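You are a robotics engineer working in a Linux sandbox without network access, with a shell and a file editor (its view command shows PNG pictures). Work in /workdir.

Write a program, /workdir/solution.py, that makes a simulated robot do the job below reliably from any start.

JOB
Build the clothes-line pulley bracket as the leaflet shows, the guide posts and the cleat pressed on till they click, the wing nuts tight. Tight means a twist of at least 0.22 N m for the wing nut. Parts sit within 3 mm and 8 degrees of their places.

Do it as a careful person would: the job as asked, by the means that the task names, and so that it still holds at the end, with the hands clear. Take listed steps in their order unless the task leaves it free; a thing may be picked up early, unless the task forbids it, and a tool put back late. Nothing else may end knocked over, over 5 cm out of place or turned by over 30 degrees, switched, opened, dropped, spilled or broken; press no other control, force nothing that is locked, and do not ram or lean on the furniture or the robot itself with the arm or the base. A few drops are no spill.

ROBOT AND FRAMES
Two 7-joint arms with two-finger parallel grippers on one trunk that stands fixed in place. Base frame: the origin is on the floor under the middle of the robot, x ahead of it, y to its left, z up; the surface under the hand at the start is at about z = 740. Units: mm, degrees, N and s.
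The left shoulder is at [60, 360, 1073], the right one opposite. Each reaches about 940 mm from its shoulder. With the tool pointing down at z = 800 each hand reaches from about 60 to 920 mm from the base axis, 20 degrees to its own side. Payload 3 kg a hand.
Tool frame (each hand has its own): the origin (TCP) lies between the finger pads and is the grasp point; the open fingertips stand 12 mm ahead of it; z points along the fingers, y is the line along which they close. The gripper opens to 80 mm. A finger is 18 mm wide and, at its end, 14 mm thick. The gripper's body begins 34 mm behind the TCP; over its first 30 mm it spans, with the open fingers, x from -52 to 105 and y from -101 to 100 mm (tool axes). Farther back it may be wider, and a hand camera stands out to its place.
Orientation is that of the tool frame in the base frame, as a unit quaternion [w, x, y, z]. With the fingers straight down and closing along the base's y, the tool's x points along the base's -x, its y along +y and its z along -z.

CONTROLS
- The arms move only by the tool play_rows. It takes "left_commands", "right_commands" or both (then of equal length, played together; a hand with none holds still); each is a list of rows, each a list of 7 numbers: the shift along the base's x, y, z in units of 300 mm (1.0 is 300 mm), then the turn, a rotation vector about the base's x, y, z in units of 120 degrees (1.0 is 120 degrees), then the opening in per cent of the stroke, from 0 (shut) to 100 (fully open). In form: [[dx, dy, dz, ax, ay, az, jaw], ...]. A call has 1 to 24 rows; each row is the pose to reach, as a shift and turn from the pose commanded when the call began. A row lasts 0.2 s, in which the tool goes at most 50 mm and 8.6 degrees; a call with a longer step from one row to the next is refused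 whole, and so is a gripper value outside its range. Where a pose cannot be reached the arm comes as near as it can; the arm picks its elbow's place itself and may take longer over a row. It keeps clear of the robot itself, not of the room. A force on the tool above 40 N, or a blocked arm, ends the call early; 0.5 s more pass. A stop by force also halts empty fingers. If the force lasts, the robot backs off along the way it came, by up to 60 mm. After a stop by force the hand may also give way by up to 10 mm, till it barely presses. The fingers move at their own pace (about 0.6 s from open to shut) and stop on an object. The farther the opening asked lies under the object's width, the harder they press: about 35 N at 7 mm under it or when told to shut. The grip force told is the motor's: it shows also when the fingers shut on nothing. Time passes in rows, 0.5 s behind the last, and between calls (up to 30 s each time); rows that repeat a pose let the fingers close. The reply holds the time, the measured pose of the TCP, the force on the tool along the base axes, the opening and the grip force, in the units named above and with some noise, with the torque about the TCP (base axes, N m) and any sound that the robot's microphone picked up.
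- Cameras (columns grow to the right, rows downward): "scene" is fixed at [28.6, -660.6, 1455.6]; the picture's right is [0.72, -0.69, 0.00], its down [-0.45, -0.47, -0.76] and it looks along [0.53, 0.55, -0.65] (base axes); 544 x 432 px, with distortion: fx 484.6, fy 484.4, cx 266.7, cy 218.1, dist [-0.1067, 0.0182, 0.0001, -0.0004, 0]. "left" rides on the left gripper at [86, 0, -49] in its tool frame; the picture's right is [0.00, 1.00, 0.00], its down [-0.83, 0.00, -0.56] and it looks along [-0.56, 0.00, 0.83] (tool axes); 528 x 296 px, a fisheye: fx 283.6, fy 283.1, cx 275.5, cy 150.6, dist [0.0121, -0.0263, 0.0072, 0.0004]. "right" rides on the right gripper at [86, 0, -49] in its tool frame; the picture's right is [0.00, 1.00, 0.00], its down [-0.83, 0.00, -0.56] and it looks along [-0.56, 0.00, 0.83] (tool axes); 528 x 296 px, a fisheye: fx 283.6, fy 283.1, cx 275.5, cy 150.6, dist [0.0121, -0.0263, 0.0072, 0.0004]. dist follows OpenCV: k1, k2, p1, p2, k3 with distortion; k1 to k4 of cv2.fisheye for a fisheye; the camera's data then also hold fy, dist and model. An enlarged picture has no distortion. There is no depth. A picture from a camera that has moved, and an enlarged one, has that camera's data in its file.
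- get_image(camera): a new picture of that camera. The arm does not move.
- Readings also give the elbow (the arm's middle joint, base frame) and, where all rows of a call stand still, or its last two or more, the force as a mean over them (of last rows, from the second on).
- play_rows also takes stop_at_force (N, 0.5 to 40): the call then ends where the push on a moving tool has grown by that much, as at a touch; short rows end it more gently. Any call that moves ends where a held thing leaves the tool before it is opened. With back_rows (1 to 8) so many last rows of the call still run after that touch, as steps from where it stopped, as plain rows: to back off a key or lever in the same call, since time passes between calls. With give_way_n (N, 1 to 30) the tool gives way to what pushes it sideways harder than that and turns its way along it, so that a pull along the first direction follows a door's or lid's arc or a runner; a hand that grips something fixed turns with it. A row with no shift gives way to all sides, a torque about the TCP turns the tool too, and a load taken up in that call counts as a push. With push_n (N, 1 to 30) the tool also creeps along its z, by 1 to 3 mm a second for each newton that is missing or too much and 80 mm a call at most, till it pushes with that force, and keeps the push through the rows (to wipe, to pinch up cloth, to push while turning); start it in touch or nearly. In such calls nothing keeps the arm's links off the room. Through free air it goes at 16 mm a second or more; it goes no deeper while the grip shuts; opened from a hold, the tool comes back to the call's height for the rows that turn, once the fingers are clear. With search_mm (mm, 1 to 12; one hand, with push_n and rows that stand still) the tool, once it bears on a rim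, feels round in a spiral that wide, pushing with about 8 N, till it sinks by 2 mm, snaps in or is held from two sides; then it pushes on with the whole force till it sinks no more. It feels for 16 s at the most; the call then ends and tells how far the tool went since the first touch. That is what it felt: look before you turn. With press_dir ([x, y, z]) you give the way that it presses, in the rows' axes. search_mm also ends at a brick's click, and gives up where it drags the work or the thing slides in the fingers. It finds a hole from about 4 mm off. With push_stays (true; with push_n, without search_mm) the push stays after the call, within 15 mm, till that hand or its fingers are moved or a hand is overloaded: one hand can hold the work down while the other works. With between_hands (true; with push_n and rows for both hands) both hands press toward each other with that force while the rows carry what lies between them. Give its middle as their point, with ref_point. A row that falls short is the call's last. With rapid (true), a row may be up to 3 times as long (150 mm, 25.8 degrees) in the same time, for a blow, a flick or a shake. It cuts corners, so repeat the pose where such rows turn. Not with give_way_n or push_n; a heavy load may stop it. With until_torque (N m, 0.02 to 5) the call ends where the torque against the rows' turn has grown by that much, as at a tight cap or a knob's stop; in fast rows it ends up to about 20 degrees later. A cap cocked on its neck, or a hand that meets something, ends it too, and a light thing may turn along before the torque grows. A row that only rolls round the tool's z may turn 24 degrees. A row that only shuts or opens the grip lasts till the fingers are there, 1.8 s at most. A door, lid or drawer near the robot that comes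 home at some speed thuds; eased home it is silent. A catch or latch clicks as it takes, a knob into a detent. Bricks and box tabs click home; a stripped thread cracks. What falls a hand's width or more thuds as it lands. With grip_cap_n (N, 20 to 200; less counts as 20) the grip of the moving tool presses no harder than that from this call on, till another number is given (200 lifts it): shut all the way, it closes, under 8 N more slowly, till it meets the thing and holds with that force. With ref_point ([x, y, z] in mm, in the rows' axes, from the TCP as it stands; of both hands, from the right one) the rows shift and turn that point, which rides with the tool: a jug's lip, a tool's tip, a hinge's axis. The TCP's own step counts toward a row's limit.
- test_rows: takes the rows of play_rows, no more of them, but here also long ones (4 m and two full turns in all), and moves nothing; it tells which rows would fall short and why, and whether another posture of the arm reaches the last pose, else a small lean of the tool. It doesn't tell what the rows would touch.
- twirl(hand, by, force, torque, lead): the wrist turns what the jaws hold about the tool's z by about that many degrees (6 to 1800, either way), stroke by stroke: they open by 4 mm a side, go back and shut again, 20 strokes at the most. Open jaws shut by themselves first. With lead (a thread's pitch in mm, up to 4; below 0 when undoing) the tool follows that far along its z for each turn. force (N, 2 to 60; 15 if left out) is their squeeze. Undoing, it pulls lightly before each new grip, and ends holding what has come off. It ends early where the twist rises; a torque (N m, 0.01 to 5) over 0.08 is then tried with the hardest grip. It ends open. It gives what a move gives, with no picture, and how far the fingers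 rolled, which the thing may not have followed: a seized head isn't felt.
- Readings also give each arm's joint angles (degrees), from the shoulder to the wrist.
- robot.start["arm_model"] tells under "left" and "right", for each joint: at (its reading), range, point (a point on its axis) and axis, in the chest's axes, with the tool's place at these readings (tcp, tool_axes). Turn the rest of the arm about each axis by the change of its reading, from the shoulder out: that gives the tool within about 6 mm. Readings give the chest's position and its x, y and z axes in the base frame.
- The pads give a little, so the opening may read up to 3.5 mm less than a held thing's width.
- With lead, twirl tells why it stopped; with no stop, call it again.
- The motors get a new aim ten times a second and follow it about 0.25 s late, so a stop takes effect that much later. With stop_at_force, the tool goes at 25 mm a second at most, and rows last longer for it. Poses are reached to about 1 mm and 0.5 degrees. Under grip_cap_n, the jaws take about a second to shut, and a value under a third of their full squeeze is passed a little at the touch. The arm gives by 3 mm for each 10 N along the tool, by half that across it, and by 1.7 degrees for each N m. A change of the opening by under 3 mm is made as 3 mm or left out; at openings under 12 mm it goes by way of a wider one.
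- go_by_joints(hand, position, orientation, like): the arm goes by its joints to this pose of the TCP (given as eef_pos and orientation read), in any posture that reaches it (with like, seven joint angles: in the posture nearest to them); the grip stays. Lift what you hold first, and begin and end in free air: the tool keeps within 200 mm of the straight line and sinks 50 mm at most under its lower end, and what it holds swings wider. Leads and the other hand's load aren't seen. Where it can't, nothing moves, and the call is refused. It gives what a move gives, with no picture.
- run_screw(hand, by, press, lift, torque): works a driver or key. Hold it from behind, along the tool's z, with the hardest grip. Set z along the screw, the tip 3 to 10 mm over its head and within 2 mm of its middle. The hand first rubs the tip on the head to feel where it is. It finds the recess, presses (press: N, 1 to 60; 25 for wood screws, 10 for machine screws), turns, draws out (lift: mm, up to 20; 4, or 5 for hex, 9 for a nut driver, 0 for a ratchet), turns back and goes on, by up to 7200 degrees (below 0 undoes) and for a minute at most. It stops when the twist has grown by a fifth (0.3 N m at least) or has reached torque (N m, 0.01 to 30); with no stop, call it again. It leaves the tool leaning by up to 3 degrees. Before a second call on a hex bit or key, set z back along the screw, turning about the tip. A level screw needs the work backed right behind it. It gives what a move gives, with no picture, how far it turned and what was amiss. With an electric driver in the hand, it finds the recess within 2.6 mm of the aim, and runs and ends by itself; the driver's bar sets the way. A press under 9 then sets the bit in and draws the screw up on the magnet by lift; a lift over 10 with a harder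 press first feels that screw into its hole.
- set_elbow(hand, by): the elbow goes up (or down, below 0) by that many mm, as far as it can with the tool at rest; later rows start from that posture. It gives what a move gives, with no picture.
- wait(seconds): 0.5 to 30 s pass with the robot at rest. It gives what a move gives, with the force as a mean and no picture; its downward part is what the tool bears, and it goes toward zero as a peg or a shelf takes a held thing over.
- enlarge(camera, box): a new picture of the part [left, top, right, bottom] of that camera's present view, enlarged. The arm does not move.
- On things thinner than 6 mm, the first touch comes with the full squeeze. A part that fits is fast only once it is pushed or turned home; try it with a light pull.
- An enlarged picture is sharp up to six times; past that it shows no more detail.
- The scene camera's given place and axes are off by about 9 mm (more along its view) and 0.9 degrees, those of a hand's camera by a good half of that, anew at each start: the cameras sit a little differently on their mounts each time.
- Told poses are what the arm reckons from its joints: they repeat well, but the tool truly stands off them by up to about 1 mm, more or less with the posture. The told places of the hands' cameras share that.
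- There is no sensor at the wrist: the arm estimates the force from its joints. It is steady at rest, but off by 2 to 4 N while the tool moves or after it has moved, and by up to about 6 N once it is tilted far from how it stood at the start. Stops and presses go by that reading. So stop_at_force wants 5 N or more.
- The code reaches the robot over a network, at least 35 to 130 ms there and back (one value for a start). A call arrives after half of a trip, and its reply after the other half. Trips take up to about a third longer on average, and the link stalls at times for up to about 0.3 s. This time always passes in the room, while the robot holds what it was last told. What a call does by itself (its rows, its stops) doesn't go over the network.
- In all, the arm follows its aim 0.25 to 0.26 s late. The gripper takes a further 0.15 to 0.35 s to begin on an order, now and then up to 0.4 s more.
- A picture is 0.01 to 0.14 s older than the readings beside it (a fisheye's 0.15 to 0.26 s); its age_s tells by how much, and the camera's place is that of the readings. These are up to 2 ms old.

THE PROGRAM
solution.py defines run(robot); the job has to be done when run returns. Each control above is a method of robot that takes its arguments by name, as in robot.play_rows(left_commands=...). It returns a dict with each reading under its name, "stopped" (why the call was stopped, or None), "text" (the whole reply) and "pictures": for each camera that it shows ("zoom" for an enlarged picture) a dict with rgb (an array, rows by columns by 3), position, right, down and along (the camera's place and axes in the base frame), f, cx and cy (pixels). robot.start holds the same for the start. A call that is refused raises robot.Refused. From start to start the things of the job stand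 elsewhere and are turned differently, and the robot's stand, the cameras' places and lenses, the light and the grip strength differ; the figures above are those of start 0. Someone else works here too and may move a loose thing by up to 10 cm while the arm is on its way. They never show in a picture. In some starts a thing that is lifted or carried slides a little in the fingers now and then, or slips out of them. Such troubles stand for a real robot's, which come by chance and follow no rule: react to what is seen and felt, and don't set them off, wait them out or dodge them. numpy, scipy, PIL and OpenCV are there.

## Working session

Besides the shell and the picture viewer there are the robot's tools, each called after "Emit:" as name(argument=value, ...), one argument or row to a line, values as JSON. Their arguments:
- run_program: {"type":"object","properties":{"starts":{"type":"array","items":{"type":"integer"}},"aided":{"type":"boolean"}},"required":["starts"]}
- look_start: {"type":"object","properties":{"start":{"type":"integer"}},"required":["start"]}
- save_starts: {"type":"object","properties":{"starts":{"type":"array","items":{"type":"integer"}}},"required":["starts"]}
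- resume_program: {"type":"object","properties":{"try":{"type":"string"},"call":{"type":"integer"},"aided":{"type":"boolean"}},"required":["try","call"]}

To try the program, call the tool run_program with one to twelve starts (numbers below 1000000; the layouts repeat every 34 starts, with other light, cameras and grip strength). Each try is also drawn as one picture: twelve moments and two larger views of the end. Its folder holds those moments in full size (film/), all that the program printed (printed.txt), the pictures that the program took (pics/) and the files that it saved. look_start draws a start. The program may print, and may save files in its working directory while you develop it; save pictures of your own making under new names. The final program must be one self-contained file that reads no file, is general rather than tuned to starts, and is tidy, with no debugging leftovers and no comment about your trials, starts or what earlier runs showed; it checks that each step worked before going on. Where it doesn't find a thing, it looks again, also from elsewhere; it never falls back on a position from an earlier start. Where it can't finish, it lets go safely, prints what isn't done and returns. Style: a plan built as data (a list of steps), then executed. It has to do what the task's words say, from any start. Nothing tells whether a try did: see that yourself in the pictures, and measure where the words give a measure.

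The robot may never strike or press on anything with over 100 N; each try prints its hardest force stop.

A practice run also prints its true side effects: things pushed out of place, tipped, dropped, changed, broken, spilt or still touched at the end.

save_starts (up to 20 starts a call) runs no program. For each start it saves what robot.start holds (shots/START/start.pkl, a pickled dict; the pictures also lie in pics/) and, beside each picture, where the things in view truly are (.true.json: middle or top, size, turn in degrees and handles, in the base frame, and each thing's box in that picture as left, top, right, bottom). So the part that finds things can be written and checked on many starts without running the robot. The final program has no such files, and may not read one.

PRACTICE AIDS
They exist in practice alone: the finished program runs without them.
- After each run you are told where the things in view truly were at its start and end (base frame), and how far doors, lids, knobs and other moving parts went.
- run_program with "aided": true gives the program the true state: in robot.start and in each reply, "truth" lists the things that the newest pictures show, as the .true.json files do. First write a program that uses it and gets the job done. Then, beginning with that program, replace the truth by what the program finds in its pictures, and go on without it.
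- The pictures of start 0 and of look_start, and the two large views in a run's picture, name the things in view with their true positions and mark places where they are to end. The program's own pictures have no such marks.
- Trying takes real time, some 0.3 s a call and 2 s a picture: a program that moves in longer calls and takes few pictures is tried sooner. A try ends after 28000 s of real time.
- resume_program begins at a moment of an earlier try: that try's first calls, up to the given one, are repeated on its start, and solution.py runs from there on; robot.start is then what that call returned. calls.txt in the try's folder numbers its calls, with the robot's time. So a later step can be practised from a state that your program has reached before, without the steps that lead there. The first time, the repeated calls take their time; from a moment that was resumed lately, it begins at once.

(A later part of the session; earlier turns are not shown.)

```bash
cd /workdir; cat src/60_shop*
```

```text
# ---------------------------------------------------------------- the worker

class Worker:
    def __init__(self, robot):
        self.heard = []
        self.arms = [Arm(robot, hand, self.heard) for hand in ("left", "right")]
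        self.world = World()
        self.active = None
        self.grip = None
        self.surveys = 0

    # -------- getting about

    def rise(self, arm):
        """Straight up to cruising height."""
        if arm.aim[2, 3] < CRUISE - 1 and arm.glide(cruising(arm.aim)):
            raise Trouble("the hand was held back on its way up")

    def way_is_free(self, arm, start, end, heights):
        gaps = [heights.arm_gap(arm, start + share * (end - start), 80) for share in np.linspace(0, 1, 25)]
        return min(gaps) >= min(30, gaps[0] - 3, gaps[-1] - 3)

    def move(self, arm, pose, joints):
        """Up to cruising height and over to the pose, round the leaflet if need be."""
        self.rise(arm)
        if length(place_of(pose) - place_of(arm.aim)) < 30 and np.abs(joints - arm.joints).max() < 15:
            stopped = arm.glide(pose, rest=1)
        else:
            heights, solve = self.world.heights(), arm.kinematics.solve
            first, last = (shift(-120, 0, 90) @ end for end in (arm.aim, pose))
            first, last = (first, solve(first, arm.joints)), (last, solve(last, joints))
            middle = tool_pose((480, 150 * arm.side, CRUISE + 120), 180)
            middle = middle, arm.kinematics.posture(middle)
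            for stops in ([], [first], [last], [first, last], [first, middle, last]):
                stops = [stop for stop in stops if stop[1] is not None] + [(pose, joints)]
                postures = [arm.joints] + [stop[1] for stop in stops]
                if all(self.way_is_free(arm, *pair, heights) for pair in zip(postures, postures[1:])):
                    break
            stopped = any(arm.swing(*stop) for stop in stops)
        if stopped or length(place_of(pose) - place_of(arm.pose)) > 5:
            raise Trouble("the hand did not get through")

    def park(self, arm):
        pose = tool_pose((330, 520 * arm.side, 1080), 180)
        self.move(arm, pose, arm.kinematics.posture(pose))

    def go(self, arm, pose, joints):
        """Moves the arm, with the other one out of its way."""
        if self.active is not arm:
            self.park(self.arms[arm is self.arms[0]])
            self.active = arm
        self.move(arm, pose, joints)

    def go_above(self, reach):
        self.go(reach.arm, cruising(reach.pose), reach.above)

    # -------- looking

    def viewpoint(self, arms, place, headings):
        """A pose at cruising height from which the place is well in view."""
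        heights, options = self.world.heights(), []
        for arm in arms:
            inward = toward(bearing(arm.kinematics.shoulder - place))
            for rank, heading in enumerate(headings):
                for back, lift in ((0, 0), (40, 0), (80, 0), (120, 30), (170, 70)):
                    pose = tool_pose(np.r_[(place + back * inward)[:2], CRUISE + lift], heading)
                    x, y, z = carry(inverse(pose @ arm.camera), place)
                    if abs(x) < 0.6 * z and -0.42 * z < y < 0.3 * z:
                        cost = awkward(arm, pose) + 0.3 * back + 4 * rank + 25 * (arm is not self.active)
                        options.append((cost, arm, pose))
        best = easiest(((cost, reach_for(arm, pose, 80, heights)) for cost, arm, pose in
                        sorted(options, key=lambda option: option[0])), enough=2)
        if best is None:
            raise Trouble("no hand can look there")
        return best[1]

    def overview(self):
        """Pictures of the whole table from high up, each time from other places."""
        dx, dy = ((0, 0), (-40, 70), (20, -70), (-20, 20))[self.surveys % 4]
        self.surveys += 1
        views = []
        for arm in sorted(self.arms, key=lambda arm: arm is not self.active):
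            middle = 275 * arm.side + dy
            for x, tilt, far in ((530, 28, 480), (640, 5, 790)):
                pose = tool_pose((x + dx, middle, 1110), 180, tilt)
                self.go(arm, pose, arm.kinematics.posture(pose))
                if not arm.mount.any():
                    arm.calibrate()
                arm.set_jaw(80)
                views += [arm.look((far, middle + across, TABLE), 240) for across in (-165, 165)]
        return views

    def survey(self):
        """Finds everything on the table anew."""
        world, views = self.world, self.overview()
        world.leaflet = find_leaflet(views)
        world.bracket = find_bracket(views, world.leaflet, world.bracket, assembly(tuple(world.fitted)))
        world.loose = []
        bar = None if any(step.name == "bar" for step in world.fitted) else find_bar(views, world.leaflet, world.bracket)
        if bar is not None:
            world.loose.append(Part("bar", bar))
            if bar[2, 3] > TABLE + 7:
                world.rest = raised(bar, -14)
        world.read_table(views)
        world.loose += find_parts(views, world.things(), world.could_hold_part)
        world.read_table(views)

    def measure(self, arm, part, reach):
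        """Looks at the part from where the hand is; False if it is not there."""
        size = np.ptp(SHAPES[part.name].corners, axis=0).max() / 2
        view = arm.look(part.middle, size + reach + 14)
        others = self.world.around(part.middle, 70, without=part)
        if part.name == "bar":
            score, pose = identify_bar(view, part.pose, reach, others)
        else:
            score, _, pose = identify([part.name], view, part.middle, reach, others)
        if score < 0.6:
            return False
        if part.name == "post":
            pose, _ = open_end_down(arm.look(middle_of("post", pose), 24), pose)
        part.pose, part.merit = pose, score
        return True

    def locate(self, name, near, part=None):
        """A loose part of that name, freshly measured from close by."""
        world = self.world
        candidates = [other for other in world.loose if other.name == name]
        candidates.sort(key=lambda other: (other is not part, other.merit < 0.68,
                                           turns_left(name, other.pose) * 300 + length(other.middle - near)))
        for candidate in candidates:
            self.go_above(self.viewpoint(self.arms, candidate.middle, (180, 150, -150, 110, -110)))
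            if self.measure(self.active, candidate, 14):
                return candidate
            world.loose.remove(candidate)
            if candidate.merit > 0.78:
                raise Trouble(f"a {name} is no longer where it was")
        raise Trouble(f"no {name} was found")

    # -------- gripping and setting down

    @staticmethod
    def lower(arm, pose, slow=24.0, force=7.0):
        """Straight down to the pose, feeling its way for the last stretch; True if it met something."""
        start = raised(pose, min(slow, arm.aim[2, 3] - pose[2, 3]))
        return bool(arm.glide(start, rest=1) or arm.glide(pose, step=2.5, stop_at_force=force))

    def holding(self):
        return self.grip is not None and self.grip.widths[0] < self.active.width < self.grip.widths[1]

    def let_go(self):
        if self.grip is not None:
            self.active.set_jaw(self.grip.opening)
            self.grip = None

    def pick(self, part, reach, grip, family=grips_on):
        """Takes the part, after a last look from straight above the grip."""
        arm = reach.arm
        self.go_above(reach)
        before = part.pose
        if not self.measure(arm, part, 8) or part.pose[:3, 2] @ before[:3, 2] < 0.9:
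            raise Trouble(f"the {part.name} is not where it was")
        grip = min(family(part.name, part.pose, [grip.tilt]), key=lambda other: abs(wrapped(other.heading - grip.heading)))
        arm.set_jaw(grip.opening)
        if self.lower(arm, grip.pose) and arm.pose[2, 3] > grip.pose[2, 3] + 2:
            raise Trouble(f"the fingers met something over the {part.name}")
        x, _, z = carry(inverse(arm.pose), place_of(grip.pose))
        grip.held = grip.taken = shift(x, 0, z) @ grip.held
        arm.set_jaw(0)
        self.grip = grip
        if not self.holding():
            self.let_go()
            raise Trouble(f"the fingers did not get the {part.name}")
        self.world.loose.remove(part)
        self.rise(arm)

    def check_grip(self):
        """Looks at the held part, and takes in how it has slid between the pads."""
        arm, grip = self.active, self.grip
        if not self.holding():
            raise Trouble(f"the {grip.name} slipped out")
        pose = arm.pose @ grip.held
        view = arm.look(carry(arm.pose, (35, 0, 5)) if grip.name == "bar" else middle_of(grip.name, pose), 45)
        score, held = in_hand(grip.name, view, arm.pose, grip.taken)
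        if score < 0.45:
            raise Trouble(f"the {grip.name} has slid in the fingers")
        grip.held = held

    def put(self, reach):
        """Sets the held part down on the table."""
        arm, grip = reach.arm, self.grip
        self.go_above(reach)
        if not self.holding():
            raise Trouble(f"the {grip.name} slipped out")
        self.lower(arm, raised(reach.pose, -0.3), force=6)
        part = Part(grip.name, settled(grip.name, arm.pose @ grip.held), merit=0.7)
        self.world.loose.append(part)
        self.let_go()
        self.rise(arm)
        return part

    def place_for(self, arm, grip, tilt, fitters, heights):
        """Where the arm can set the part down at that tilt, so that the next grip will be easy."""
        world, name = self.world, grip.name
        low, _ = setting_down(grip, tilt)
        standing = turns_left(name, low @ grip.held) == 0
        size = np.ptp(SHAPES[name].corners, axis=0).max() / 2
        places = world.grid.places[::12, ::12].reshape(-1, 2)
        cells = world.grid.index(places)
        roomy = world.bare[cells] & (heights.room[cells] > min(size, 30) + 32)
        options = []
        for place, room in zip(places[roomy], heights.room[cells][roomy]):
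            beyond = min(length(place - other.kinematics.shoulder[:2]) for other in fitters) - 700
            cost = (0.03 * length(place - grip.pose[:2, 3]) + 0.02 * length(place - world.bracket[:2, 3])
                    + 0.3 * max(0.0, size + 70 - room) + min(max(0.0, beyond), 90.0))
            for heading in range(0, 360, 30):
                pose = shift(*place) @ turn(z=heading) @ low
                options.append((cost + awkward(arm, pose), pose))

        def checked(pose):
            cells = world.grid.index(carry(pose @ grip.held, SHAPES[name].points))
            if heights.room[cells].min() < 12 or not world.bare[cells].all():
                return None
            reach = reach_for(arm, pose, grip.opening, heights)
            if reach and not standing:
                next_grips = self.turning_grips(name, settled(name, pose @ grip.held))
                return reach if easiest_grip(self.arms, next_grips, heights, 1) else None
            return reach

        options.sort(key=lambda option: option[0])
        return easiest(((cost, checked(pose)) for cost, pose in options[:2500]), enough=6)

    @staticmethod
    def turning_grips(name, pose):
        tilts = (-20, -27, -14) if turns_left(name, pose) == 1 else (55, 45)
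        return [grip for grip in grips_on(name, pose, tilts) if tilt_for_turning(grip) is not None]

    def shift_part(self, part, fitters, family, grips, turning=False):
        """Takes the part with one of the grips and sets it down in the open; None if no hand can."""
        heights, plans = self.world.heights(without=part), []
        for arm in self.arms:
            taking = easiest_grip([arm], grips, heights)
            if taking:
                grip = taking[2]
                leaving = self.place_for(arm, grip, tilt_for_turning(grip) if turning else grip.tilt, fitters, heights)
                if leaving:
                    cost = sum(option[0] + option[1].strain for option in (taking, leaving))
                    plans.append((cost + 10 * (arm is not self.active), taking[1], grip, leaving[1]))
        if not plans:
            return None
        _, taking, grip, leaving = min(plans, key=lambda plan: plan[0])
        self.pick(part, taking, grip, family)
        return self.put(leaving)

    def carry_clear(self, part, fitters):
        for family in (grips_on, rough_grips_on):
            moved = self.shift_part(part, fitters, family, family(part.name, part.pose, (0, -10, 15, -20, 30, 45, 54)))
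            if moved:
                return moved
        return None

    def rehandle(self, part, fitters):
        """Turns the part toward upright, or brings it into the open, or else clears a neighbour away."""
        turning = self.turning_grips(part.name, part.pose) if turns_left(part.name, part.pose) else []
        moved = self.shift_part(part, fitters, grips_on, turning, turning=True) or self.carry_clear(part, fitters)
        if moved:
            return moved
        for other in sorted(self.world.loose, key=lambda other: length(other.middle - part.middle)):
            if other is not part and length(other.middle - part.middle) < 90 and self.carry_clear(other, self.arms):
                return part
        raise Trouble(f"no hand can take the {part.name}")

    def ways_to_fit(self, step):
        """For each arm that can fit the step's part, its easiest way."""
        heights = self.world.heights()
        grips = grips_on(step.name, self.world.bracket @ step.seat, [0])
        grips = [grip for grip in grips if heights.hand_gap(grip.pose, grip.opening + 10) >= 0] or grips
        ways = {arm: option[1] for arm in self.arms for option in [easiest_grip([arm], grips, heights)] if option}
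        if step.finish == "tighten":
            ways = {arm: way for arm in ways for way in [stroke_start(ways[arm], heights)] if way}
        if not ways:
            raise Trouble(f"no hand reaches the {step.name}'s place")
        return ways

    def fetch(self, step):
        """Gets a part upright into a hand that can fit it; gives that hand's way to fit it."""
        world, ways, part = self.world, self.ways_to_fit(step), None
        for _ in range(6):
            part = self.locate(step.name, place_of(world.bracket @ step.seat), part)
            if turns_left(part.name, part.pose) == 0:
                heights, grips = world.heights(without=part), grips_on(part.name, part.pose, [0])
                options = [(option[0] + option[1].strain + ways[arm].strain + 10 * (arm is not self.active), option)
                           for arm in ways for option in [easiest_grip([arm], grips, heights)] if option]
                if options:
                    _, reach, grip = min(options, key=lambda option: option[0])[1]
                    self.pick(part, reach, grip)
                    return ways[reach.arm]
            part = self.rehandle(part, list(ways))
        raise Trouble(f"the {step.name} could not be made ready")

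    def free_hand(self):
        """Sets down what the hand holds, and takes the hand up."""
        arm = self.active
        if self.holding():
            self.rise(arm)
            tilt = self.grip.tilt if turns_left(self.grip.name, self.grip.pose @ self.grip.held) else 0
            leaving = self.place_for(arm, self.grip, tilt, self.arms, self.world.heights())
            if leaving is None:
                raise Trouble(f"there is no room to set the {self.grip.name} down")
            self.put(leaving[1])
        elif arm:
            self.let_go()
            self.rise(arm)

    def stand_clear(self):
        """Leaves the hands empty and away from the work."""
        for action in (self.free_hand, self.free_hand, lambda: self.park(self.active or self.arms[0])):
            try:
                action()
            except Trouble as trouble:
                print(f"While clearing away: {trouble}")
```

```bash
cd /workdir; cat src/70_fitting* src/80_run*; cat dev/log.py dev/trace.py dev/st.py dev/lg.py dev/show.py dev/lib.py dev/truth.py dev/ed.py dev/o1.py
```

```text
# ---------------------------------------------------------------- fitting

PITCH = 1.25            # of the studs' thread
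WING_LEAD = 25.0        # degrees by which the wings stand off the pads' faces when the hub is gripped
WING_SLACK = 10.0       # degrees of roll that are lost before the wings follow
FINAL_TURN = 26.0       # degrees on from where the nut is felt to bear
LASTING_TWIST = 0.38    # N m; the 0.22 asked for, and a margin for the reading
NUT_OPENING = 50.0      # clears the wings
BEAR_DOWN = 3.0         # mm, for about 7 N


class Fitter(Worker):
    def __init__(self, robot):
        super().__init__(robot)
        self.placed = set()

    def measure_bracket(self, step):
        """Looks at the bracket round the step's place."""
        arm, world = self.active, self.world
        shape, flat = assembly(tuple(world.fitted)), raised(world.bracket, TABLE - world.bracket[2, 3])
        others = [(SHAPES["nut"], flat @ pose) for done, pose in world.fitted.items() if done.name == "nut"]
        if self.grip:
            others.append((SHAPES[self.grip.name], arm.pose @ self.grip.held))
        view = arm.look(carry(flat, (step.x, 0, 35)), 75)
        guesses = [flat, *best_matches(shape, view, [flat], 12, others, count=1)]
        fits = [refine(shape, [view], guess, (3, 3, 0.7, 0.1, 0.1, 1.5), others) for guess in guesses]
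        pose = max(fits, key=lambda fit: support(shape, view, fit, others))
        if support(shape, view, pose, others) < 0.5:
            raise Trouble("the bracket is not where it was")
        world.bracket = pose

    def seat_of(self, step):
        seat = self.world.bracket @ step.seat
        return shift(*place_of(seat)) @ turn(z=bearing(seat[:3, 0]))

    def goal(self, step, way):
        """The tool's pose that has the held part on its seat."""
        seat, held = self.seat_of(step), self.grip.held
        tool = tool_pose((0, 0, 0), bearing(way.pose[:3, 0]))
        part = tool @ held
        if lean_of(part) > (0.5 if step.name == "bar" else 3):
            tool = turn(*np.cross(part[:3, 2], EZ) * lean_of(part) / math.sin(math.radians(lean_of(part)))) @ tool
        if step.name in ("bar", "cleat"):
            tool = turn(z=wrapped(bearing(seat[:3, 0]) - bearing(part[:3, 0]), 180)) @ tool
        tool = shift(*(place_of(seat) - place_of(tool @ held))) @ tool
        if lean_of(part) > 15 or lean_of(part) > 3 and self.world.heights().hand_gap(tool, self.grip.opening) < -2:
            raise Trouble(f"the {step.name} sits badly in the fingers")
        return tool

    def insert(self, step, way):
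        """Lowers the held part onto its peg, stud or tongue, feeling for it if need be."""
        arm, entry, top = way.arm, step.entry - step.z, step.top - step.z
        aside = np.eye(4)
        if step.name == "bar":
            across = self.world.bracket[:3, 1]
            aside = shift(*(-45 * np.sign(across[0]) * across))
        self.go(arm, aside @ cruising(way.pose), way.above)
        for _ in range(3):
            self.check_grip()
            self.measure_bracket(step)
            if arm.glide(aside @ raised(self.goal(step, way), top + 16), rest=1):
                raise Trouble(f"the {step.name} met something on its way")
            self.measure_bracket(step)
            arm.glide(raised(self.goal(step, way), top + 12), step=15, rest=1)
            self.check_grip()
            goal = self.goal(step, way)
            arm.glide(raised(goal, top + 8), raised(goal, -2), step=2.7, stop_at_force=7)
            if arm.pose[2, 3] > goal[2, 3] + entry - step.bite and self.holding():
                arm.play([arm.aim] * 4, push_n=10, search_mm=4)
            if not self.holding() or arm.pose[2, 3] < goal[2, 3] + entry - step.bite:
                return
            self.rise(arm)
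            arm.glide(aside @ arm.aim, rest=1)
        raise Trouble(f"the {step.name} would not go on")

    def inspect(self, step):
        """The part's pose on its seat, seen from a little above; the seat is given up if it shows none."""
        arm, world = self.active, self.world
        for attempt in range(3):
            if attempt:
                heading = bearing(arm.aim[:3, 0]) + 70
                self.go_above(self.viewpoint(self.arms, place_of(self.seat_of(step)),
                                             (heading, heading - 140, heading + 60, 180)))
                arm = self.active
            self.measure_bracket(step)
            seat = self.seat_of(step)
            view = arm.look(middle_of(step.name, seat), 75 if step.name == "bar" else 45)
            others = world.around(place_of(seat), 70)
            score, pose = seated(step.name, view, seat, step.entry - step.z, others)
            if score > 0.55:
                return pose
        self.placed.discard(step)
        raise Trouble(f"the {step.name} is not on its seat")

    def height_of(self, step):
        """How far the part stands above its seat."""
        return self.inspect(step)[2, 3] - self.seat_of(step)[2, 3]

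    def push_down(self, step, height, forces):
        """Presses on the part's top with shut fingers, harder and harder till it clicks."""
        arm = self.active
        tall = SHAPES[step.name].corners[:, 2].max()
        touch = moved_to(arm.aim, place_of(self.seat_of(step)) + (0, 0, height + tall + 12))
        arm.set_jaw(0)
        if not self.lower(arm, raised(touch, -6), slow=14):
            raise Trouble(f"the fingers missed the {step.name}")
        for force in forces:
            if self.clicked() or arm.glide(raised(arm.aim, (arm.force[2] - force) / STIFFNESS), step=1.5, rest=2):
                break
        arm.glide(raised(touch, 45))
        arm.set_jaw(60)

    def clicked(self):
        return any("snap" in sound or "click" in sound for sound in self.heard)

    def press(self, step, way):
        height = self.height_of(step)
        if not self.clicked():
            self.push_down(step, height, (16, 24, 30, 34, 37, 48))
            height = self.height_of(step)
        if height > (1.5 if self.clicked() else 0.6):
            raise Trouble(f"the {step.name} has not clicked home")
        return step.seat

    def lay(self, step, way):
        height = self.height_of(step)
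        if step.name == "bar" and height > 2.5:
            self.push_down(step, height, (10, 16))
            height = self.height_of(step)
        if height > (3.5 if step.name == "bar" else 2):
            raise Trouble(f"the {step.name} has not gone down")
        return step.seat

    # -------- wing nuts

    def straddle(self, step, way, nut):
        """Brings the open fingers down beside the hub, their edges just behind the wings; gives the room to roll."""
        arm = way.arm
        if arm is not self.active or apart(arm.aim, way.pose) > 15:
            self.go_above(way)
        wound = bearing(way.pose[:3, 0])
        back = (wound + 25 - bearing(nut[:3, 0]) + WING_LEAD) % 180 - 25
        arm.set_jaw(NUT_OPENING)
        arm.roll(-back - wrapped(bearing(arm.aim[:3, 0]) - wound + 90) + 90)
        pose = tool_pose(place_of(self.seat_of(step)) + (0, 0, 17), wound - back)
        if self.lower(arm, pose, slow=27) and arm.pose[2, 3] > pose[2, 3] + 2:
            raise Trouble("the fingers met something over the nut")
        return 180 - back

    def grip_hub(self, arm):
        """Shuts on the hub and bears down on it, which keeps the bracket from turning along."""
        arm.set_jaw(0)
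        if not 13 < arm.width < 21:
            self.leave_nut(arm)
            raise Trouble("the fingers did not get the nut's hub")
        arm.roll(0, lift=-BEAR_DOWN)

    @staticmethod
    def leave_nut(arm):
        arm.set_jaw(NUT_OPENING)
        arm.glide(raised(arm.aim, 50), rest=1)

    def run_down(self, arm, room, strokes):
        """Quick strokes while the nut runs free; False if one of them met a twist."""
        self.grip_hub(arm)
        stopped = arm.roll(-min(room, 180), until_torque=0.42)
        while not stopped and strokes > 1:
            strokes -= 1
            arm.set_jaw(NUT_OPENING)
            arm.roll(180, lift=BEAR_DOWN)
            self.grip_hub(arm)
            stopped = arm.roll(-180, until_torque=0.42)
        self.leave_nut(arm)
        return not stopped

    def snug(self, arm, room):
        """One stroke in small steps, summing the twist above 0.2 N m as readings scatter; True once the nut bears."""
        self.grip_hub(arm)
        twists, surplus, bears = [0.0], 0.0, False
        while room > (-45 if surplus else 0) and not bears:
            angle = 4 if surplus or twists[-1] > 0.15 else 11
            room -= angle
            if arm.roll(-angle):
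                break
            twists.append(arm.twist())
            surplus = max(0.0, surplus + angle * (twists[-1] - 0.2))
            bears = surplus > 3 or min(twists[-2:]) > 0.5
        self.leave_nut(arm)
        return bears

    def firm_up(self, arm, angle):
        """Leans on the work and turns the nut slowly on by about that angle; gives the twist that lasts."""
        self.grip_hub(arm)
        for _ in range(6):
            if arm.force[2] > 16 or arm.roll(0, lift=-2):
                break
        for _ in range(round((angle + WING_SLACK) / 3)):
            if arm.roll(-3, rest=3) or arm.twist() > 1.0:
                break
        arm.call("wait", seconds=2)
        twist = arm.twist()
        arm.roll(2)
        self.leave_nut(arm)
        return twist

    def nut_state(self, step):
        """The nut's pose, its height over its seat and its turn on the bracket."""
        nut = self.inspect(step)
        return nut, nut[2, 3] - self.seat_of(step)[2, 3], bearing(nut[:3, 0]) - bearing(self.world.bracket[:3, 0])

    def run_home(self, step, way):
        """Screws the nut down till it bears on something."""
        arm, free = way.arm, True
        for _ in range(14):
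            nut, height, _ = self.nut_state(step)
            room = self.straddle(step, way, nut)
            strokes = min(5, math.floor(((height - 0.9) / PITCH * 360 - room) / 180) + 1)
            if free and strokes > 0:
                free = self.run_down(arm, room, strokes)
            elif self.snug(arm, room):
                return
            else:
                free = True
        raise Trouble("the nut does not come down")

    def tighten(self, step, way):
        """Turns the nut on from where it bears, till it is both seen and felt to be tight."""
        self.run_home(step, way)
        nut, height, first = self.nut_state(step)
        if height > 1.5:
            raise Trouble("the nut has jammed on its way down")
        beyond = 0.0
        for _ in range(3):
            self.straddle(step, way, nut)
            twist = self.firm_up(way.arm, max(12.0, FINAL_TURN - beyond))
            nut, _, yaw = self.nut_state(step)
            beyond = wrapped(first - yaw - 45, 180) + 45
            if twist > 2 * LASTING_TWIST or twist > LASTING_TWIST and beyond > FINAL_TURN - 8:
                return step.seat @ turn(z=yaw)
        raise Trouble("the nut does not get tight")

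    def do(self, step):
        if step in self.placed:
            way = min(self.ways_to_fit(step).values(), key=lambda way: way.strain)
            self.go_above(way)
        else:
            way = self.fetch(step)
            self.heard.clear()
            self.insert(step, way)
            self.placed.add(step)
            if step.finish == "tighten" and self.holding():
                way.arm.roll(-180, lift=-1.5, axis=place_of(way.arm.pose @ self.grip.held), until_torque=0.42)
            self.let_go()
            way.arm.glide(raised(way.arm.aim, 55), rest=1)
        self.world.fitted[step] = getattr(self, step.finish)(step, way)


# ---------------------------------------------------------------- carrying out the plan

ATTEMPTS = 6


def carry_out(fitter, step):
    """Tries the step till it is seen to be done, looking over the whole table anew after each mishap."""
    for attempt in range(ATTEMPTS):
        try:
            if attempt or fitter.world.bracket is None:
                fitter.free_hand()
                fitter.survey()
            fitter.do(step)
            return True
        except Trouble as trouble:
            print(f"{step.name} at {step.x:.0f} mm: {trouble}")
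    return False


def run(robot):
    fitter = Fitter(robot)
    done = all(carry_out(fitter, step) for step in PLAN)
    fitter.stand_clear()
    undone = [f"{step.name} at {step.x:.0f} mm" for step in PLAN if step not in fitter.world.fitted]
    print("The pulley bracket is built." if done else "Not done: " + ", ".join(undone))

import time as _time
class Logged:
    """dev proxy: logs every call"""
    def __init__(self,robot,n=0): self._r=robot; self.start=robot.start; self.Refused=robot.Refused; self.n=n; self.t=0
    def __getattr__(self,name):
        if name.startswith('_'): raise AttributeError(name)
        f=getattr(self._r,name)
        def g(**k):
            self.n+=1
            try: r=f(**k)
            except self.Refused as e:
                note(f'   #{self.n} {name} REFUSED {e}'); raise
            self.t=r.get('time',self.t)
            h=k.get('hand') or k.get('camera') or ('left' if 'left_commands' in k else 'right')
            if name!='enlarge':
                o={a:b for a,b in k.items() if not a.endswith('commands') and a not in('hand','like','orientation','position')}
                rows=k.get(h+'_commands')
                snd=[l for l in r['text'].split('\n') if not l.startswith(('left_','right_','time','chest','truth','stopped','left joints','right joints'))]
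                note(f"   #{self.n} {r['time']:.1f} {h[0]} {name[:4]}{len(rows) if rows else ''} {o or ''} p={r[h+'_eef_pos']} F={r[h+'_force']} M={r[h+'_moment'][2]} w={r[h+'_gripper_width']} g={r[h+'_grip_force']} {r['stopped'] or ''} {' '.join(snd)[:300]}")
            else: note(f'   #{self.n} zoom {h}')
            return r
        return g
def note(*a):
    with open('log.txt','a') as f: print(*a,file=f)
def pz(p): return '(%.1f,%.1f,%.1f|yaw%.1f lean%.1f to%.0f)'%(*place_of(p),bearing(p[:3,0]),lean_of(p),bearing(p[:3,2]))

import pickle as _pk
def _wrap(owner,name,show):
    g=globals(); f=getattr(owner,name) if owner else g[name]
    def w(*a,**k):
        r=f(*a,**k)
        try: s=show(a,r)
        except Exception as e: s=f'?{e!r}'
        if s is not None: note(name,s)
        return r
    setattr(owner,name,w) if owner else g.__setitem__(name,w)
def _rel(a,b):
    return np.r_[place_of(b)-place_of(a),turn_between(a,b)].round(1).tolist()
_wrap(None,'in_hand',lambda a,r:f'{a[0]} {r[0]:.2f} {_rel(a[3],r[1])}')
_wrap(None,'seated',lambda a,r:f'{a[0]} {r[0]:.2f} {_rel(a[2],r[1])}')
_wrap(None,'camera_mount',lambda a,r:r.round(2).tolist())
_wrap(None,'open_end_down',lambda a,r:f'lean {lean_of(r[0]):.0f} ratio {r[1]:.1f}')
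_wrap(Worker,'measure',lambda a,r:f'{a[2].name} {r} {a[2].merit:.2f} {pz(a[2].pose)}')
_wrap(Worker,'survey',lambda a,r:pz(a[0].world.bracket)+' '+' '.join(f'{p.name}:{p.merit:.2f}@{p.middle[0]:.0f},{p.middle[1]:.0f}/{lean_of(p.pose):.0f}' for p in a[0].world.loose))
_wrap(Worker,'pick',lambda a,r:f'{a[0].active.hand} {a[1].name} tilt {a[3].tilt} w={a[0].active.width}')
_wrap(Worker,'put',lambda a,r:pz(r.pose))
_wrap(Fitter,'measure_bracket',lambda a,r:pz(a[0].world.bracket))
_wrap(Fitter,'insert',lambda a,r:'foot above seat %.1f'%((a[0].active.pose@a[0].grip.held)[2,3]-a[0].seat_of(a[1])[2,3]))
def dump(W,robot):
    w=W.world
    _pk.dump(dict(n=robot.n,world={k:v for k,v in vars(w).items() if k not in('grid','loose','fitted')},loose=[(p.name,p.pose,p.merit) for p in w.loose],
        fitted=[(PLAN.index(s),p) for s,p in w.fitted.items()],placed=[PLAN.index(s) for s in W.placed],surveys=W.surveys,active=W.active.hand,grip=W.grip and vars(W.grip),
        arms=[{k:v for k,v in vars(a).items() if k not in('robot','kinematics','heard')}|{'kin':vars(a.kinematics)} for a in W.arms]),open(f'state{robot.n}.pkl','wb'))
def restore(robot,path):
    d=_pk.load(open(path,'rb')); robot=Logged(robot,d['n']); W=Fitter.__new__(Fitter); W.heard=[]; W.world=World(); vars(W.world).update(d['world'])
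    W.world.loose=[Part(*p) for p in d['loose']]; W.world.fitted={PLAN[i]:p for i,p in d['fitted']}; W.placed={PLAN[i] for i in d['placed']}; W.surveys=d['surveys']; W.arms=[]
    for a in d['arms']:
        arm=Arm.__new__(Arm); vars(arm).update(a); arm.kinematics=Kinematics.__new__(Kinematics); vars(arm.kinematics).update(a['kin']); arm.robot=robot; arm.heard=W.heard; W.arms.append(arm)
    W.active=W.arms[d['active']=='right']; W.grip=d['grip'] and Grip(**d['grip'])
    return robot,W
_wrap(Arm,'twist',lambda a,r:f'{r:.2f}')
_wrap(Fitter,'straddle',lambda a,r:f'room {r:.0f} j={a[0].active.joints.round()}')
_wrap(Fitter,'snug',lambda a,r:r)
_wrap(Fitter,'firm_up',lambda a,r:f'{a[2]:.0f} lasting {r:.2f}')
_wrap(Fitter,'run_down',lambda a,r:f'{a[3]} {r}')
_do=Fitter.do
def _traced(W,step):
    robot=W.arms[0].robot; note('STEP',step.name,step.x,'call',robot.n,'t',robot.t); dump(W,robot)
    try: _do(W,step)
    except Trouble as e: note('TROUBLE',robot.n,e); raise
Fitter.do=_traced
_run=run
def run(robot):
    robot=Logged(robot); _run(robot); print(robot.n,robot.t)
from lib import *
exec(open('/workdir/dev/log.py').read())
def note(*a): pass
_src=open("/workdir/dev/trace.py").read(); exec("import pickle as _pk\n"+_src[_src.index("def dump"):_src.index("_wrap(Arm")])
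class Fake:
    Refused=KeyError
    def __init__(s,n=0): s.start=pickle.load(open(f'/workdir/shots/{n%34}/start.pkl','rb'))
def state(r,n=None):
    fs={int(f.split('state')[-1][:-4]):f for f in glob.glob(rundir(r)+'/state*.pkl')}
    return restore(Fake(r[1]),fs[max(k for k in fs if n is None or k<=n)])[1]
def why(arm,pose,opening,heights):
    gp=heights.hand_gap(pose,opening)
    if gp<0: return f'gap{gp:.0f}'
    j=arm.kinematics.posture(pose)
    if j is None: return 'ik'
    a=arm.kinematics.solve(cruising(pose),j,relax=False)
    if a is None: return 'ik2'
    if min(j[3],a[3])<38: return 'elbow%.0f'%min(j[3],a[3])
    if heights.arm_gap(arm,j,opening)<-.5: return 'armgap'
    return 'OK'
def hmap(W,h,c,R=150):
    i,j=W.world.grid.index(np.array(c)); n=R//2
    im=cv2.applyColorMap(np.clip((h.tops-TABLE)*4,0,255).astype(np.uint8),cv2.COLORMAP_TURBO); cv2.circle(im,(int(j),int(i)),2,(255,255,255),-1)
    return cv2.resize(im[i-n:i+n,j-n:j+n][::-1,::-1],None,fx=3,fy=3,interpolation=0)
if __name__=='__main__':
  for r,name in (((12,0),'cleat'),((12,3),'bush')):
    W=state(r); p=max((p for p in W.world.loose if p.name==name),key=lambda p:p.merit); h=W.world.heights(without=p); print(pz(p.pose),[(q.name,(q.middle-p.middle).round()) for q in W.world.loose if length(q.middle-p.middle)<70])
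    rows={}
    for gr in grips_on(name,p.pose,(0,-10,15,-20,30,45,54)):
        rows.setdefault((round(gr.heading),gr.widths[1]),[]).append(f'{gr.tilt}:'+'/'.join(why(a,gr.pose,gr.opening,h) for a in W.arms))
    pass
    for fam in (rough_grips_on,):
        gs=fam(name,p.pose,(0,-10,15,-20,30,45,54)); print([(a.hand[0],round(gr.heading),gr.tilt,round(gr.opening)) for gr in gs for a in W.arms if why(a,gr.pose,gr.opening,h)=='OK'])
    ims=globals().get('ims',[])+[hmap(W,h,p.middle[:2]*(1,1)-(0,100 if name=='cleat' else 0),250 if name=='cleat' else 150)]
  mont(ims,2,'/workdir/a.png',.7)
import sys,re,glob
f=glob.glob(f'/workdir/runs/{int(sys.argv[1]):03d}_start{sys.argv[2]}/log.txt')[0]
a,b=(int(sys.argv[3]),int(sys.argv[4])) if len(sys.argv)>3 else (0,-1)
n=0
for l in open(f):
    m=re.match(r'   #(\d+)',l)
    if m: n=int(m[1])
    if (not m and (b<0 or a<=n<=b)) or (m and a<=n<=b):
        l=re.sub(r"Step\(name='(\w+)', x=([-\d.]+).*",r'\1 \2',l)
        l=re.sub(r'(left|right) joints allow.*?\]','',l); l=re.sub(r'; the commanded pose now lies.*?got','',l).replace('the force on the tool changed by as much as was asked','FORCE')
        l=re.sub(r'stops so far.*','',l); print(l.strip().replace(', ',',').replace("'",'').replace('stop_at_force','saf')[:330])
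from lib import *
# show.py run start cols scale call...
r=(int(sys.argv[1]),int(sys.argv[2])); zm=zmap(r); ims=[];lab=[]
for c in sys.argv[5:]:
    a,b=(c.split('-')*2)[:2]
    for k in zm:
        if int(a)<=k<=int(b): ims.append(g(pic(r,zm[k])['rgb'][:,:,::-1])); lab.append(k)
mont(ims,int(sys.argv[3]),'/workdir/a.png',float(sys.argv[4]),lab)
import glob,json,sys,time,pickle,os
exec(''.join(open(f).read() for f in sorted(glob.glob('/workdir/src/*.py'))))
from mont import mont
np.set_printoptions(suppress=True,linewidth=200,precision=2)
def rundir(run):
    if isinstance(run,tuple): return f'/workdir/runs/{run[0]:03d}_start{run[1]}'
    return glob.glob(f'/workdir/runs/{run:03d}_*')[0]
def pic(run,n):
    f=glob.glob(rundir(run)+f'/pics/{n:03d}_zoom.png')[0]
    d=json.load(open(f[:-4]+'.json')); d['rgb']=cv2.imread(f)[:,:,::-1].copy(); return d
def zooms(run): return sorted(int(os.path.basename(f).split('_')[0]) for f in glob.glob(rundir(run)+'/pics/*_zoom.png'))
def draw(view,shape,pose,im=None,others=(),txt=None):
    im=view.rgb[:,:,::-1].copy() if im is None else im
    pts,px,n,w=view.edges(shape,pose,others)
    for p,ww in zip(px,w): cv2.circle(im,tuple(np.round(p*8).astype(int)),8,(255,0,255) if ww>.5 else (255,255,0),-1,cv2.LINE_AA,3)
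    if txt: cv2.putText(im,txt,(4,im.shape[0]-8),0,0.7,(0,255,255),2)
    return im
CAM=shift(86,0,-49); CAM[:3,:3]=Rotation.from_matrix(np.array([[0,1,0],[-.83,0,-.56],[-.56,0,.83]]).T).as_matrix()
def VW(r,n,mount=np.zeros(6),opening=80):
    p=pic(r,n); return View(p,np.array(mount,float),(fingers_shape(opening),camera_pose(p)@inverse(CAM)))
def g(im): return (255*(im/255.)**0.6).astype(np.uint8)
import re
def zmap(r):
    calls=[int(m[1]) for m in re.finditer(r'#(\d+) zoom',open(rundir(r)+'/log.txt').read())]
    return dict(zip(calls,zooms(r)))
import json,glob,pickle
def truth(s):
    T={}
    for c in ['scene','left','right']:
        d=json.load(open(f'/workdir/shots/{s}/pics/000_{c}.true.json'))
        for t in d['things']:
            T[(t['name'],tuple(t['centre']))]=t
    return sorted(T.values(),key=lambda t:t['name'])
if __name__=='__main__':
    for s in range(34):
        d=pickle.load(open(f'/workdir/shots/{s}/start.pkl','rb'))
        print(s,d['left_eef_pos'],d['right_eef_pos'],d['chest position'], d['pictures']['scene']['position'])
        T=truth(s)
        names=sorted(set(t['name'] for t in T))
        for n in names:
            L=[t for t in T if t['name']==n]
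            print('   ',n,L[0]['size'],' '.join('(%d,%d,%d|%d,%d)'%(*t['centre'],t['yaw'],t['tilt']) for t in L))
def sub(f,a,b):
    f='/workdir/src/'+f; s=open(f).read(); assert s.count(a)==1,(f,a,s.count(a)); open(f,'w').write(s.replace(a,b))
def between(f,a,b,new):
    f='/workdir/src/'+f; s=open(f).read(); i=s.index(a); j=s.index(b,i) if b else len(s); open(f,'w').write(s[:i]+new+s[j:])
from lib import *
import re
def survey_views(r,k=0):
    L=open(rundir(r)+'/log.txt').read(); zm=zmap(r); ms=[eval(m) for m in re.findall(r'camera_mount (.*)',L)]
    calls=[(int(a),h) for a,h in re.findall(r'#(\d+) zoom (\w+)',L)][:14]; hands=[calls[0][1],calls[7][1]]
    return [VW(r,zm[c],ms[hands.index(h)]) for i,(c,h) in enumerate(calls) if i%7>=3]
def ortho(views,cell=3):
    G=Grid(cell); pts=np.dstack([G.places,np.full(G.size,TABLE)]); out=np.zeros((*G.size,3)); best=np.full(G.size,1e9)
    for v in views:
        w=np.clip(v.pixels(np.eye(4),pts),-9,9999).astype(np.float32); ok=cv2.remap(v.beside([]).astype(np.float32),w,None,cv2.INTER_LINEAR)>.99
        d=np.linalg.norm(G.places-place_of(v.camera)[:2],axis=2); m=ok&(d<best); out[m]=cv2.remap(v.rgb,w,None,cv2.INTER_LINEAR)[m]; best[m]=d[m]
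    return out.astype(np.uint8)[::-1,::-1,::-1].copy()
if __name__=='__main__':
    ims=[ortho(survey_views((12,s))) for s in (0,3,12,15)]
    for im in ims:
        for x in range(200,1300,200): cv2.putText(im,str(x),(0,int((1300-x)/3)),0,.4,(0,255,255))
        for y in range(-800,900,200): cv2.putText(im,'|'+str(y),(int((900-y)/3),395),0,.4,(0,255,255))
    mont(ims,2,'/workdir/a.png',1.2)
```

```bash
cd /workdir/dev; for s in 38 43 45 48 51 55 58 63; do echo == $s; python3 lg.py 23 $s | grep -E "TROUBLE|STEP bar|STEP nut" | cut -c1-110 | head -14; done
```

```text
== 38
TROUBLE 81 the post has not clicked home
TROUBLE 128 the robot refused a move: it found no way there; nothing moved
TROUBLE 173 the post is not where it was
TROUBLE 294 the post has not clicked home
STEP bar 0 call 522 t 686.0
TROUBLE 539 no hand can take the bar
STEP bar 0 call 556 t 729.6
TROUBLE 558 no hand can take the bar
STEP bar 0 call 575 t 755.3
TROUBLE 577 no hand can take the bar
STEP bar 0 call 594 t 783.0
TROUBLE 596 no hand can take the bar
STEP bar 0 call 613 t 807.9
TROUBLE 615 no hand can take the bar
== 43
TROUBLE 203 the hand was held back on its way up
STEP bar 0 call 443 t 608.5
TROUBLE 451 the fingers met something over the bar
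STEP bar 0 call 469 t 638.6
TROUBLE 504 the bracket is not where it was
STEP bar 0 call 522 t 716.0
TROUBLE 524 the bracket is not where it was
STEP bar 0 call 541 t 741.8
TROUBLE 544 the bracket is not where it was
STEP bar 0 call 561 t 770.6
TROUBLE 564 the bracket is not where it was
STEP bar 0 call 581 t 799.8
TROUBLE 584 the bracket is not where it was
== 45
STEP bar 0 call 418 t 526.5
TROUBLE 421 no hand can take the bar
STEP bar 0 call 438 t 545.3
TROUBLE 440 no hand can take the bar
STEP bar 0 call 457 t 571.2
TROUBLE 459 no hand can take the bar
STEP bar 0 call 476 t 594.9
TROUBLE 478 no hand can take the bar
STEP bar 0 call 495 t 621.0
TROUBLE 497 no hand can take the bar
STEP bar 0 call 514 t 646.1
TROUBLE 516 no hand can take the bar
== 48
STEP bar 0 call 372 t 486.7
TROUBLE 394 the bracket is not where it was
STEP bar 0 call 412 t 536.5
TROUBLE 414 the bracket is not where it was
STEP bar 0 call 431 t 564.5
TROUBLE 434 the bracket is not where it was
STEP bar 0 call 451 t 595.5
TROUBLE 454 the bracket is not where it was
STEP bar 0 call 471 t 624.3
TROUBLE 474 the bracket is not where it was
STEP bar 0 call 491 t 652.3
TROUBLE 494 the bracket is not where it was
== 51
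TROUBLE 43 the hand did not get through
TROUBLE 85 the post is not where it was
STEP bar 0 call 431 t 567.2
TROUBLE 453 the bracket is not where it was
STEP bar 0 call 471 t 612.0
TROUBLE 473 the bracket is not where it was
STEP bar 0 call 490 t 649.3
TROUBLE 493 the bracket is not where it was
STEP bar 0 call 510 t 689.4
TROUBLE 513 the bracket is not where it was
STEP bar 0 call 530 t 715.3
TROUBLE 533 the bracket is not where it was
STEP bar 0 call 550 t 752.6
TROUBLE 553 the bracket is not where it was
== 55
TROUBLE 109 the hand did not get through
STEP bar 0 call 406 t 504.1
TROUBLE 409 no hand can take the bar
STEP bar 0 call 426 t 522.2
TROUBLE 461 the bracket is not where it was
STEP bar 0 call 479 t 591.3
TROUBLE 485 the fingers missed the bar
STEP bar 0 call 503 t 637.0
STEP nut -120.0 call 507 t 660.8
TROUBLE 721 the bracket is not where it was
STEP nut -120.0 call 739 t 992.4
STEP nut -40.0 call 813 t 1100.8
STEP nut 40.0 call 993 t 1341.8
STEP nut 120.0 call 1235 t 1659.0
== 58
TROUBLE 405 the hand did not get through
STEP bar 0 call 445 t 617.0
TROUBLE 467 the bracket is not where it was
STEP bar 0 call 485 t 666.4
TROUBLE 487 the bracket is not where it was
STEP bar 0 call 504 t 706.7
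TROUBLE 507 the bracket is not where it was
STEP bar 0 call 524 t 735.6
TROUBLE 527 the bracket is not where it was
STEP bar 0 call 544 t 766.1
TROUBLE 547 the bracket is not where it was
STEP bar 0 call 564 t 807.0
TROUBLE 567 the bracket is not where it was
== 63
STEP bar 0 call 378 t 514.5
TROUBLE 390 the bar has slid in the fingers
STEP bar 0 call 412 t 557.6
TROUBLE 429 the bar has slid in the fingers
STEP bar 0 call 452 t 614.7
TROUBLE 481 the bar is not on its seat
STEP bar 0 call 498 t 675.9
TROUBLE 500 no hand can take the bar
STEP bar 0 call 517 t 702.0
TROUBLE 519 no hand can take the bar
STEP bar 0 call 536 t 727.9
TROUBLE 538 no hand can take the bar
```

```bash
cd /workdir/dev; python3 lg.py 23 48 372 395 | cut -c1-200; python3 show.py 23 48 3 0.8 373-394
```

```text
#372 zoom left
seated pulley 0.90 [0.0,-0.4,0.8,0.0,0.0,0.0]
STEP bar 0 call 372 t 486.7
#373 488.5 l play2  p=[459.0,171.2,889.8] F=[4.1,-0.5,0.9] M=-0.1 w=67.1 g=0.1
#374 490.9 l go_b  p=[698.3,99.7,889.9] F=[1.4,-0.1,1.5] M=0.18 w=67.1 g=0.0
#375 zoom left
measure bar True 0.97 (698.7,99.6,754.0|yaw90.1 lean0.0 to0)
#376 494.2 l go_b  p=[699.1,100.0,889.9] F=[3.3,-0.3,0.6] M=-0.07 w=67.1 g=0.2
#377 zoom left
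measure bar True 0.98 (699.8,102.8,754.0|yaw90.0 lean0.0 to0)
#378 495.5 l play1  p=[699.1,99.9,889.9] F=[3.2,-0.1,0.7] M=-0.09 w=40.1 g=0.0
#379 496.9 l play4  p=[699.7,102.3,787.2] F=[2.1,0.4,-0.2] M=0.2 w=40.1 g=0.0
#380 499.4 l play10 {saf: 7.0} p=[700.7,102.8,763.3] F=[2.7,0.5,1.0] M=0.37 w=40.1 g=0.1
#381 500.5 l play1  p=[700.6,102.8,763.2] F=[2.0,0.4,2.2] M=0.3 w=24.5 g=42.7
#382 501.8 l play3  p=[700.0,103.0,889.4] F=[3.0,-0.5,-0.5] M=0.19 w=24.5 g=42.5
pick left bar tilt 0 w=24.5
#383 504.7 l go_b  p=[401.8,286.0,890.0] F=[3.3,-1.2,-0.3] M=0.06 w=24.5 g=42.5
#384 zoom left
in_hand bar 0.90 [0.0,0.3,-0.1,-0.0,0.4,-0.1]
#385 zoom left
measure_bracket (447.2,289.8,739.6|yaw-84.6 lean0.4 to-36)
#386 506.8 l play3  p=[402.5,285.4,826.0] F=[3.4,1.9,-2.3] M=0.1 w=24.5 g=43.0
#387 zoom left
measure_bracket (447.1,290.3,740.0|yaw-84.7 lean0.5 to-42)
#388 508.8 l play5  p=[447.8,289.9,821.7] F=[1.4,-0.6,0.4] M=0.27 w=24.5 g=42.7
#389 zoom left
in_hand bar 0.88 [0.0,0.3,-0.0,0.0,0.1,-0.1]
#390 511.0 l play13 {saf: 7} p=[447.8,289.9,810.1] F=[1.8,-0.6,2.4] M=0.22 w=24.5 g=43.6 stopped in row 7 (left hand): FORCE
#391 516.5 l play4 {push_n: 10,search_mm: 4} p=[445.8,291.9,790.8] F=[2.5,-0.4,5.1] M=0.27 w=24.5 g=43.3 stopped in row 4 (left hand): it sank and bears again,or is held from two sides; the commanded 
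insert foot above seat 0.0
#392 517.5 l play1  p=[445.8,291.9,790.8] F=[3.2,-0.2,3.8] M=0.3 w=39.4 g=0.0
#393 518.6 l play3  p=[445.4,291.7,845.8] F=[2.6,-0.6,0.7] M=0.03 w=39.4 g=0.0
#394 zoom left
TROUBLE 394 the bracket is not where it was
#395 520.0 l play2  p=[445.4,291.6,891.9] F=[2.5,-0.6,0.8] M=0.04 w=39.4 g=0.1
```

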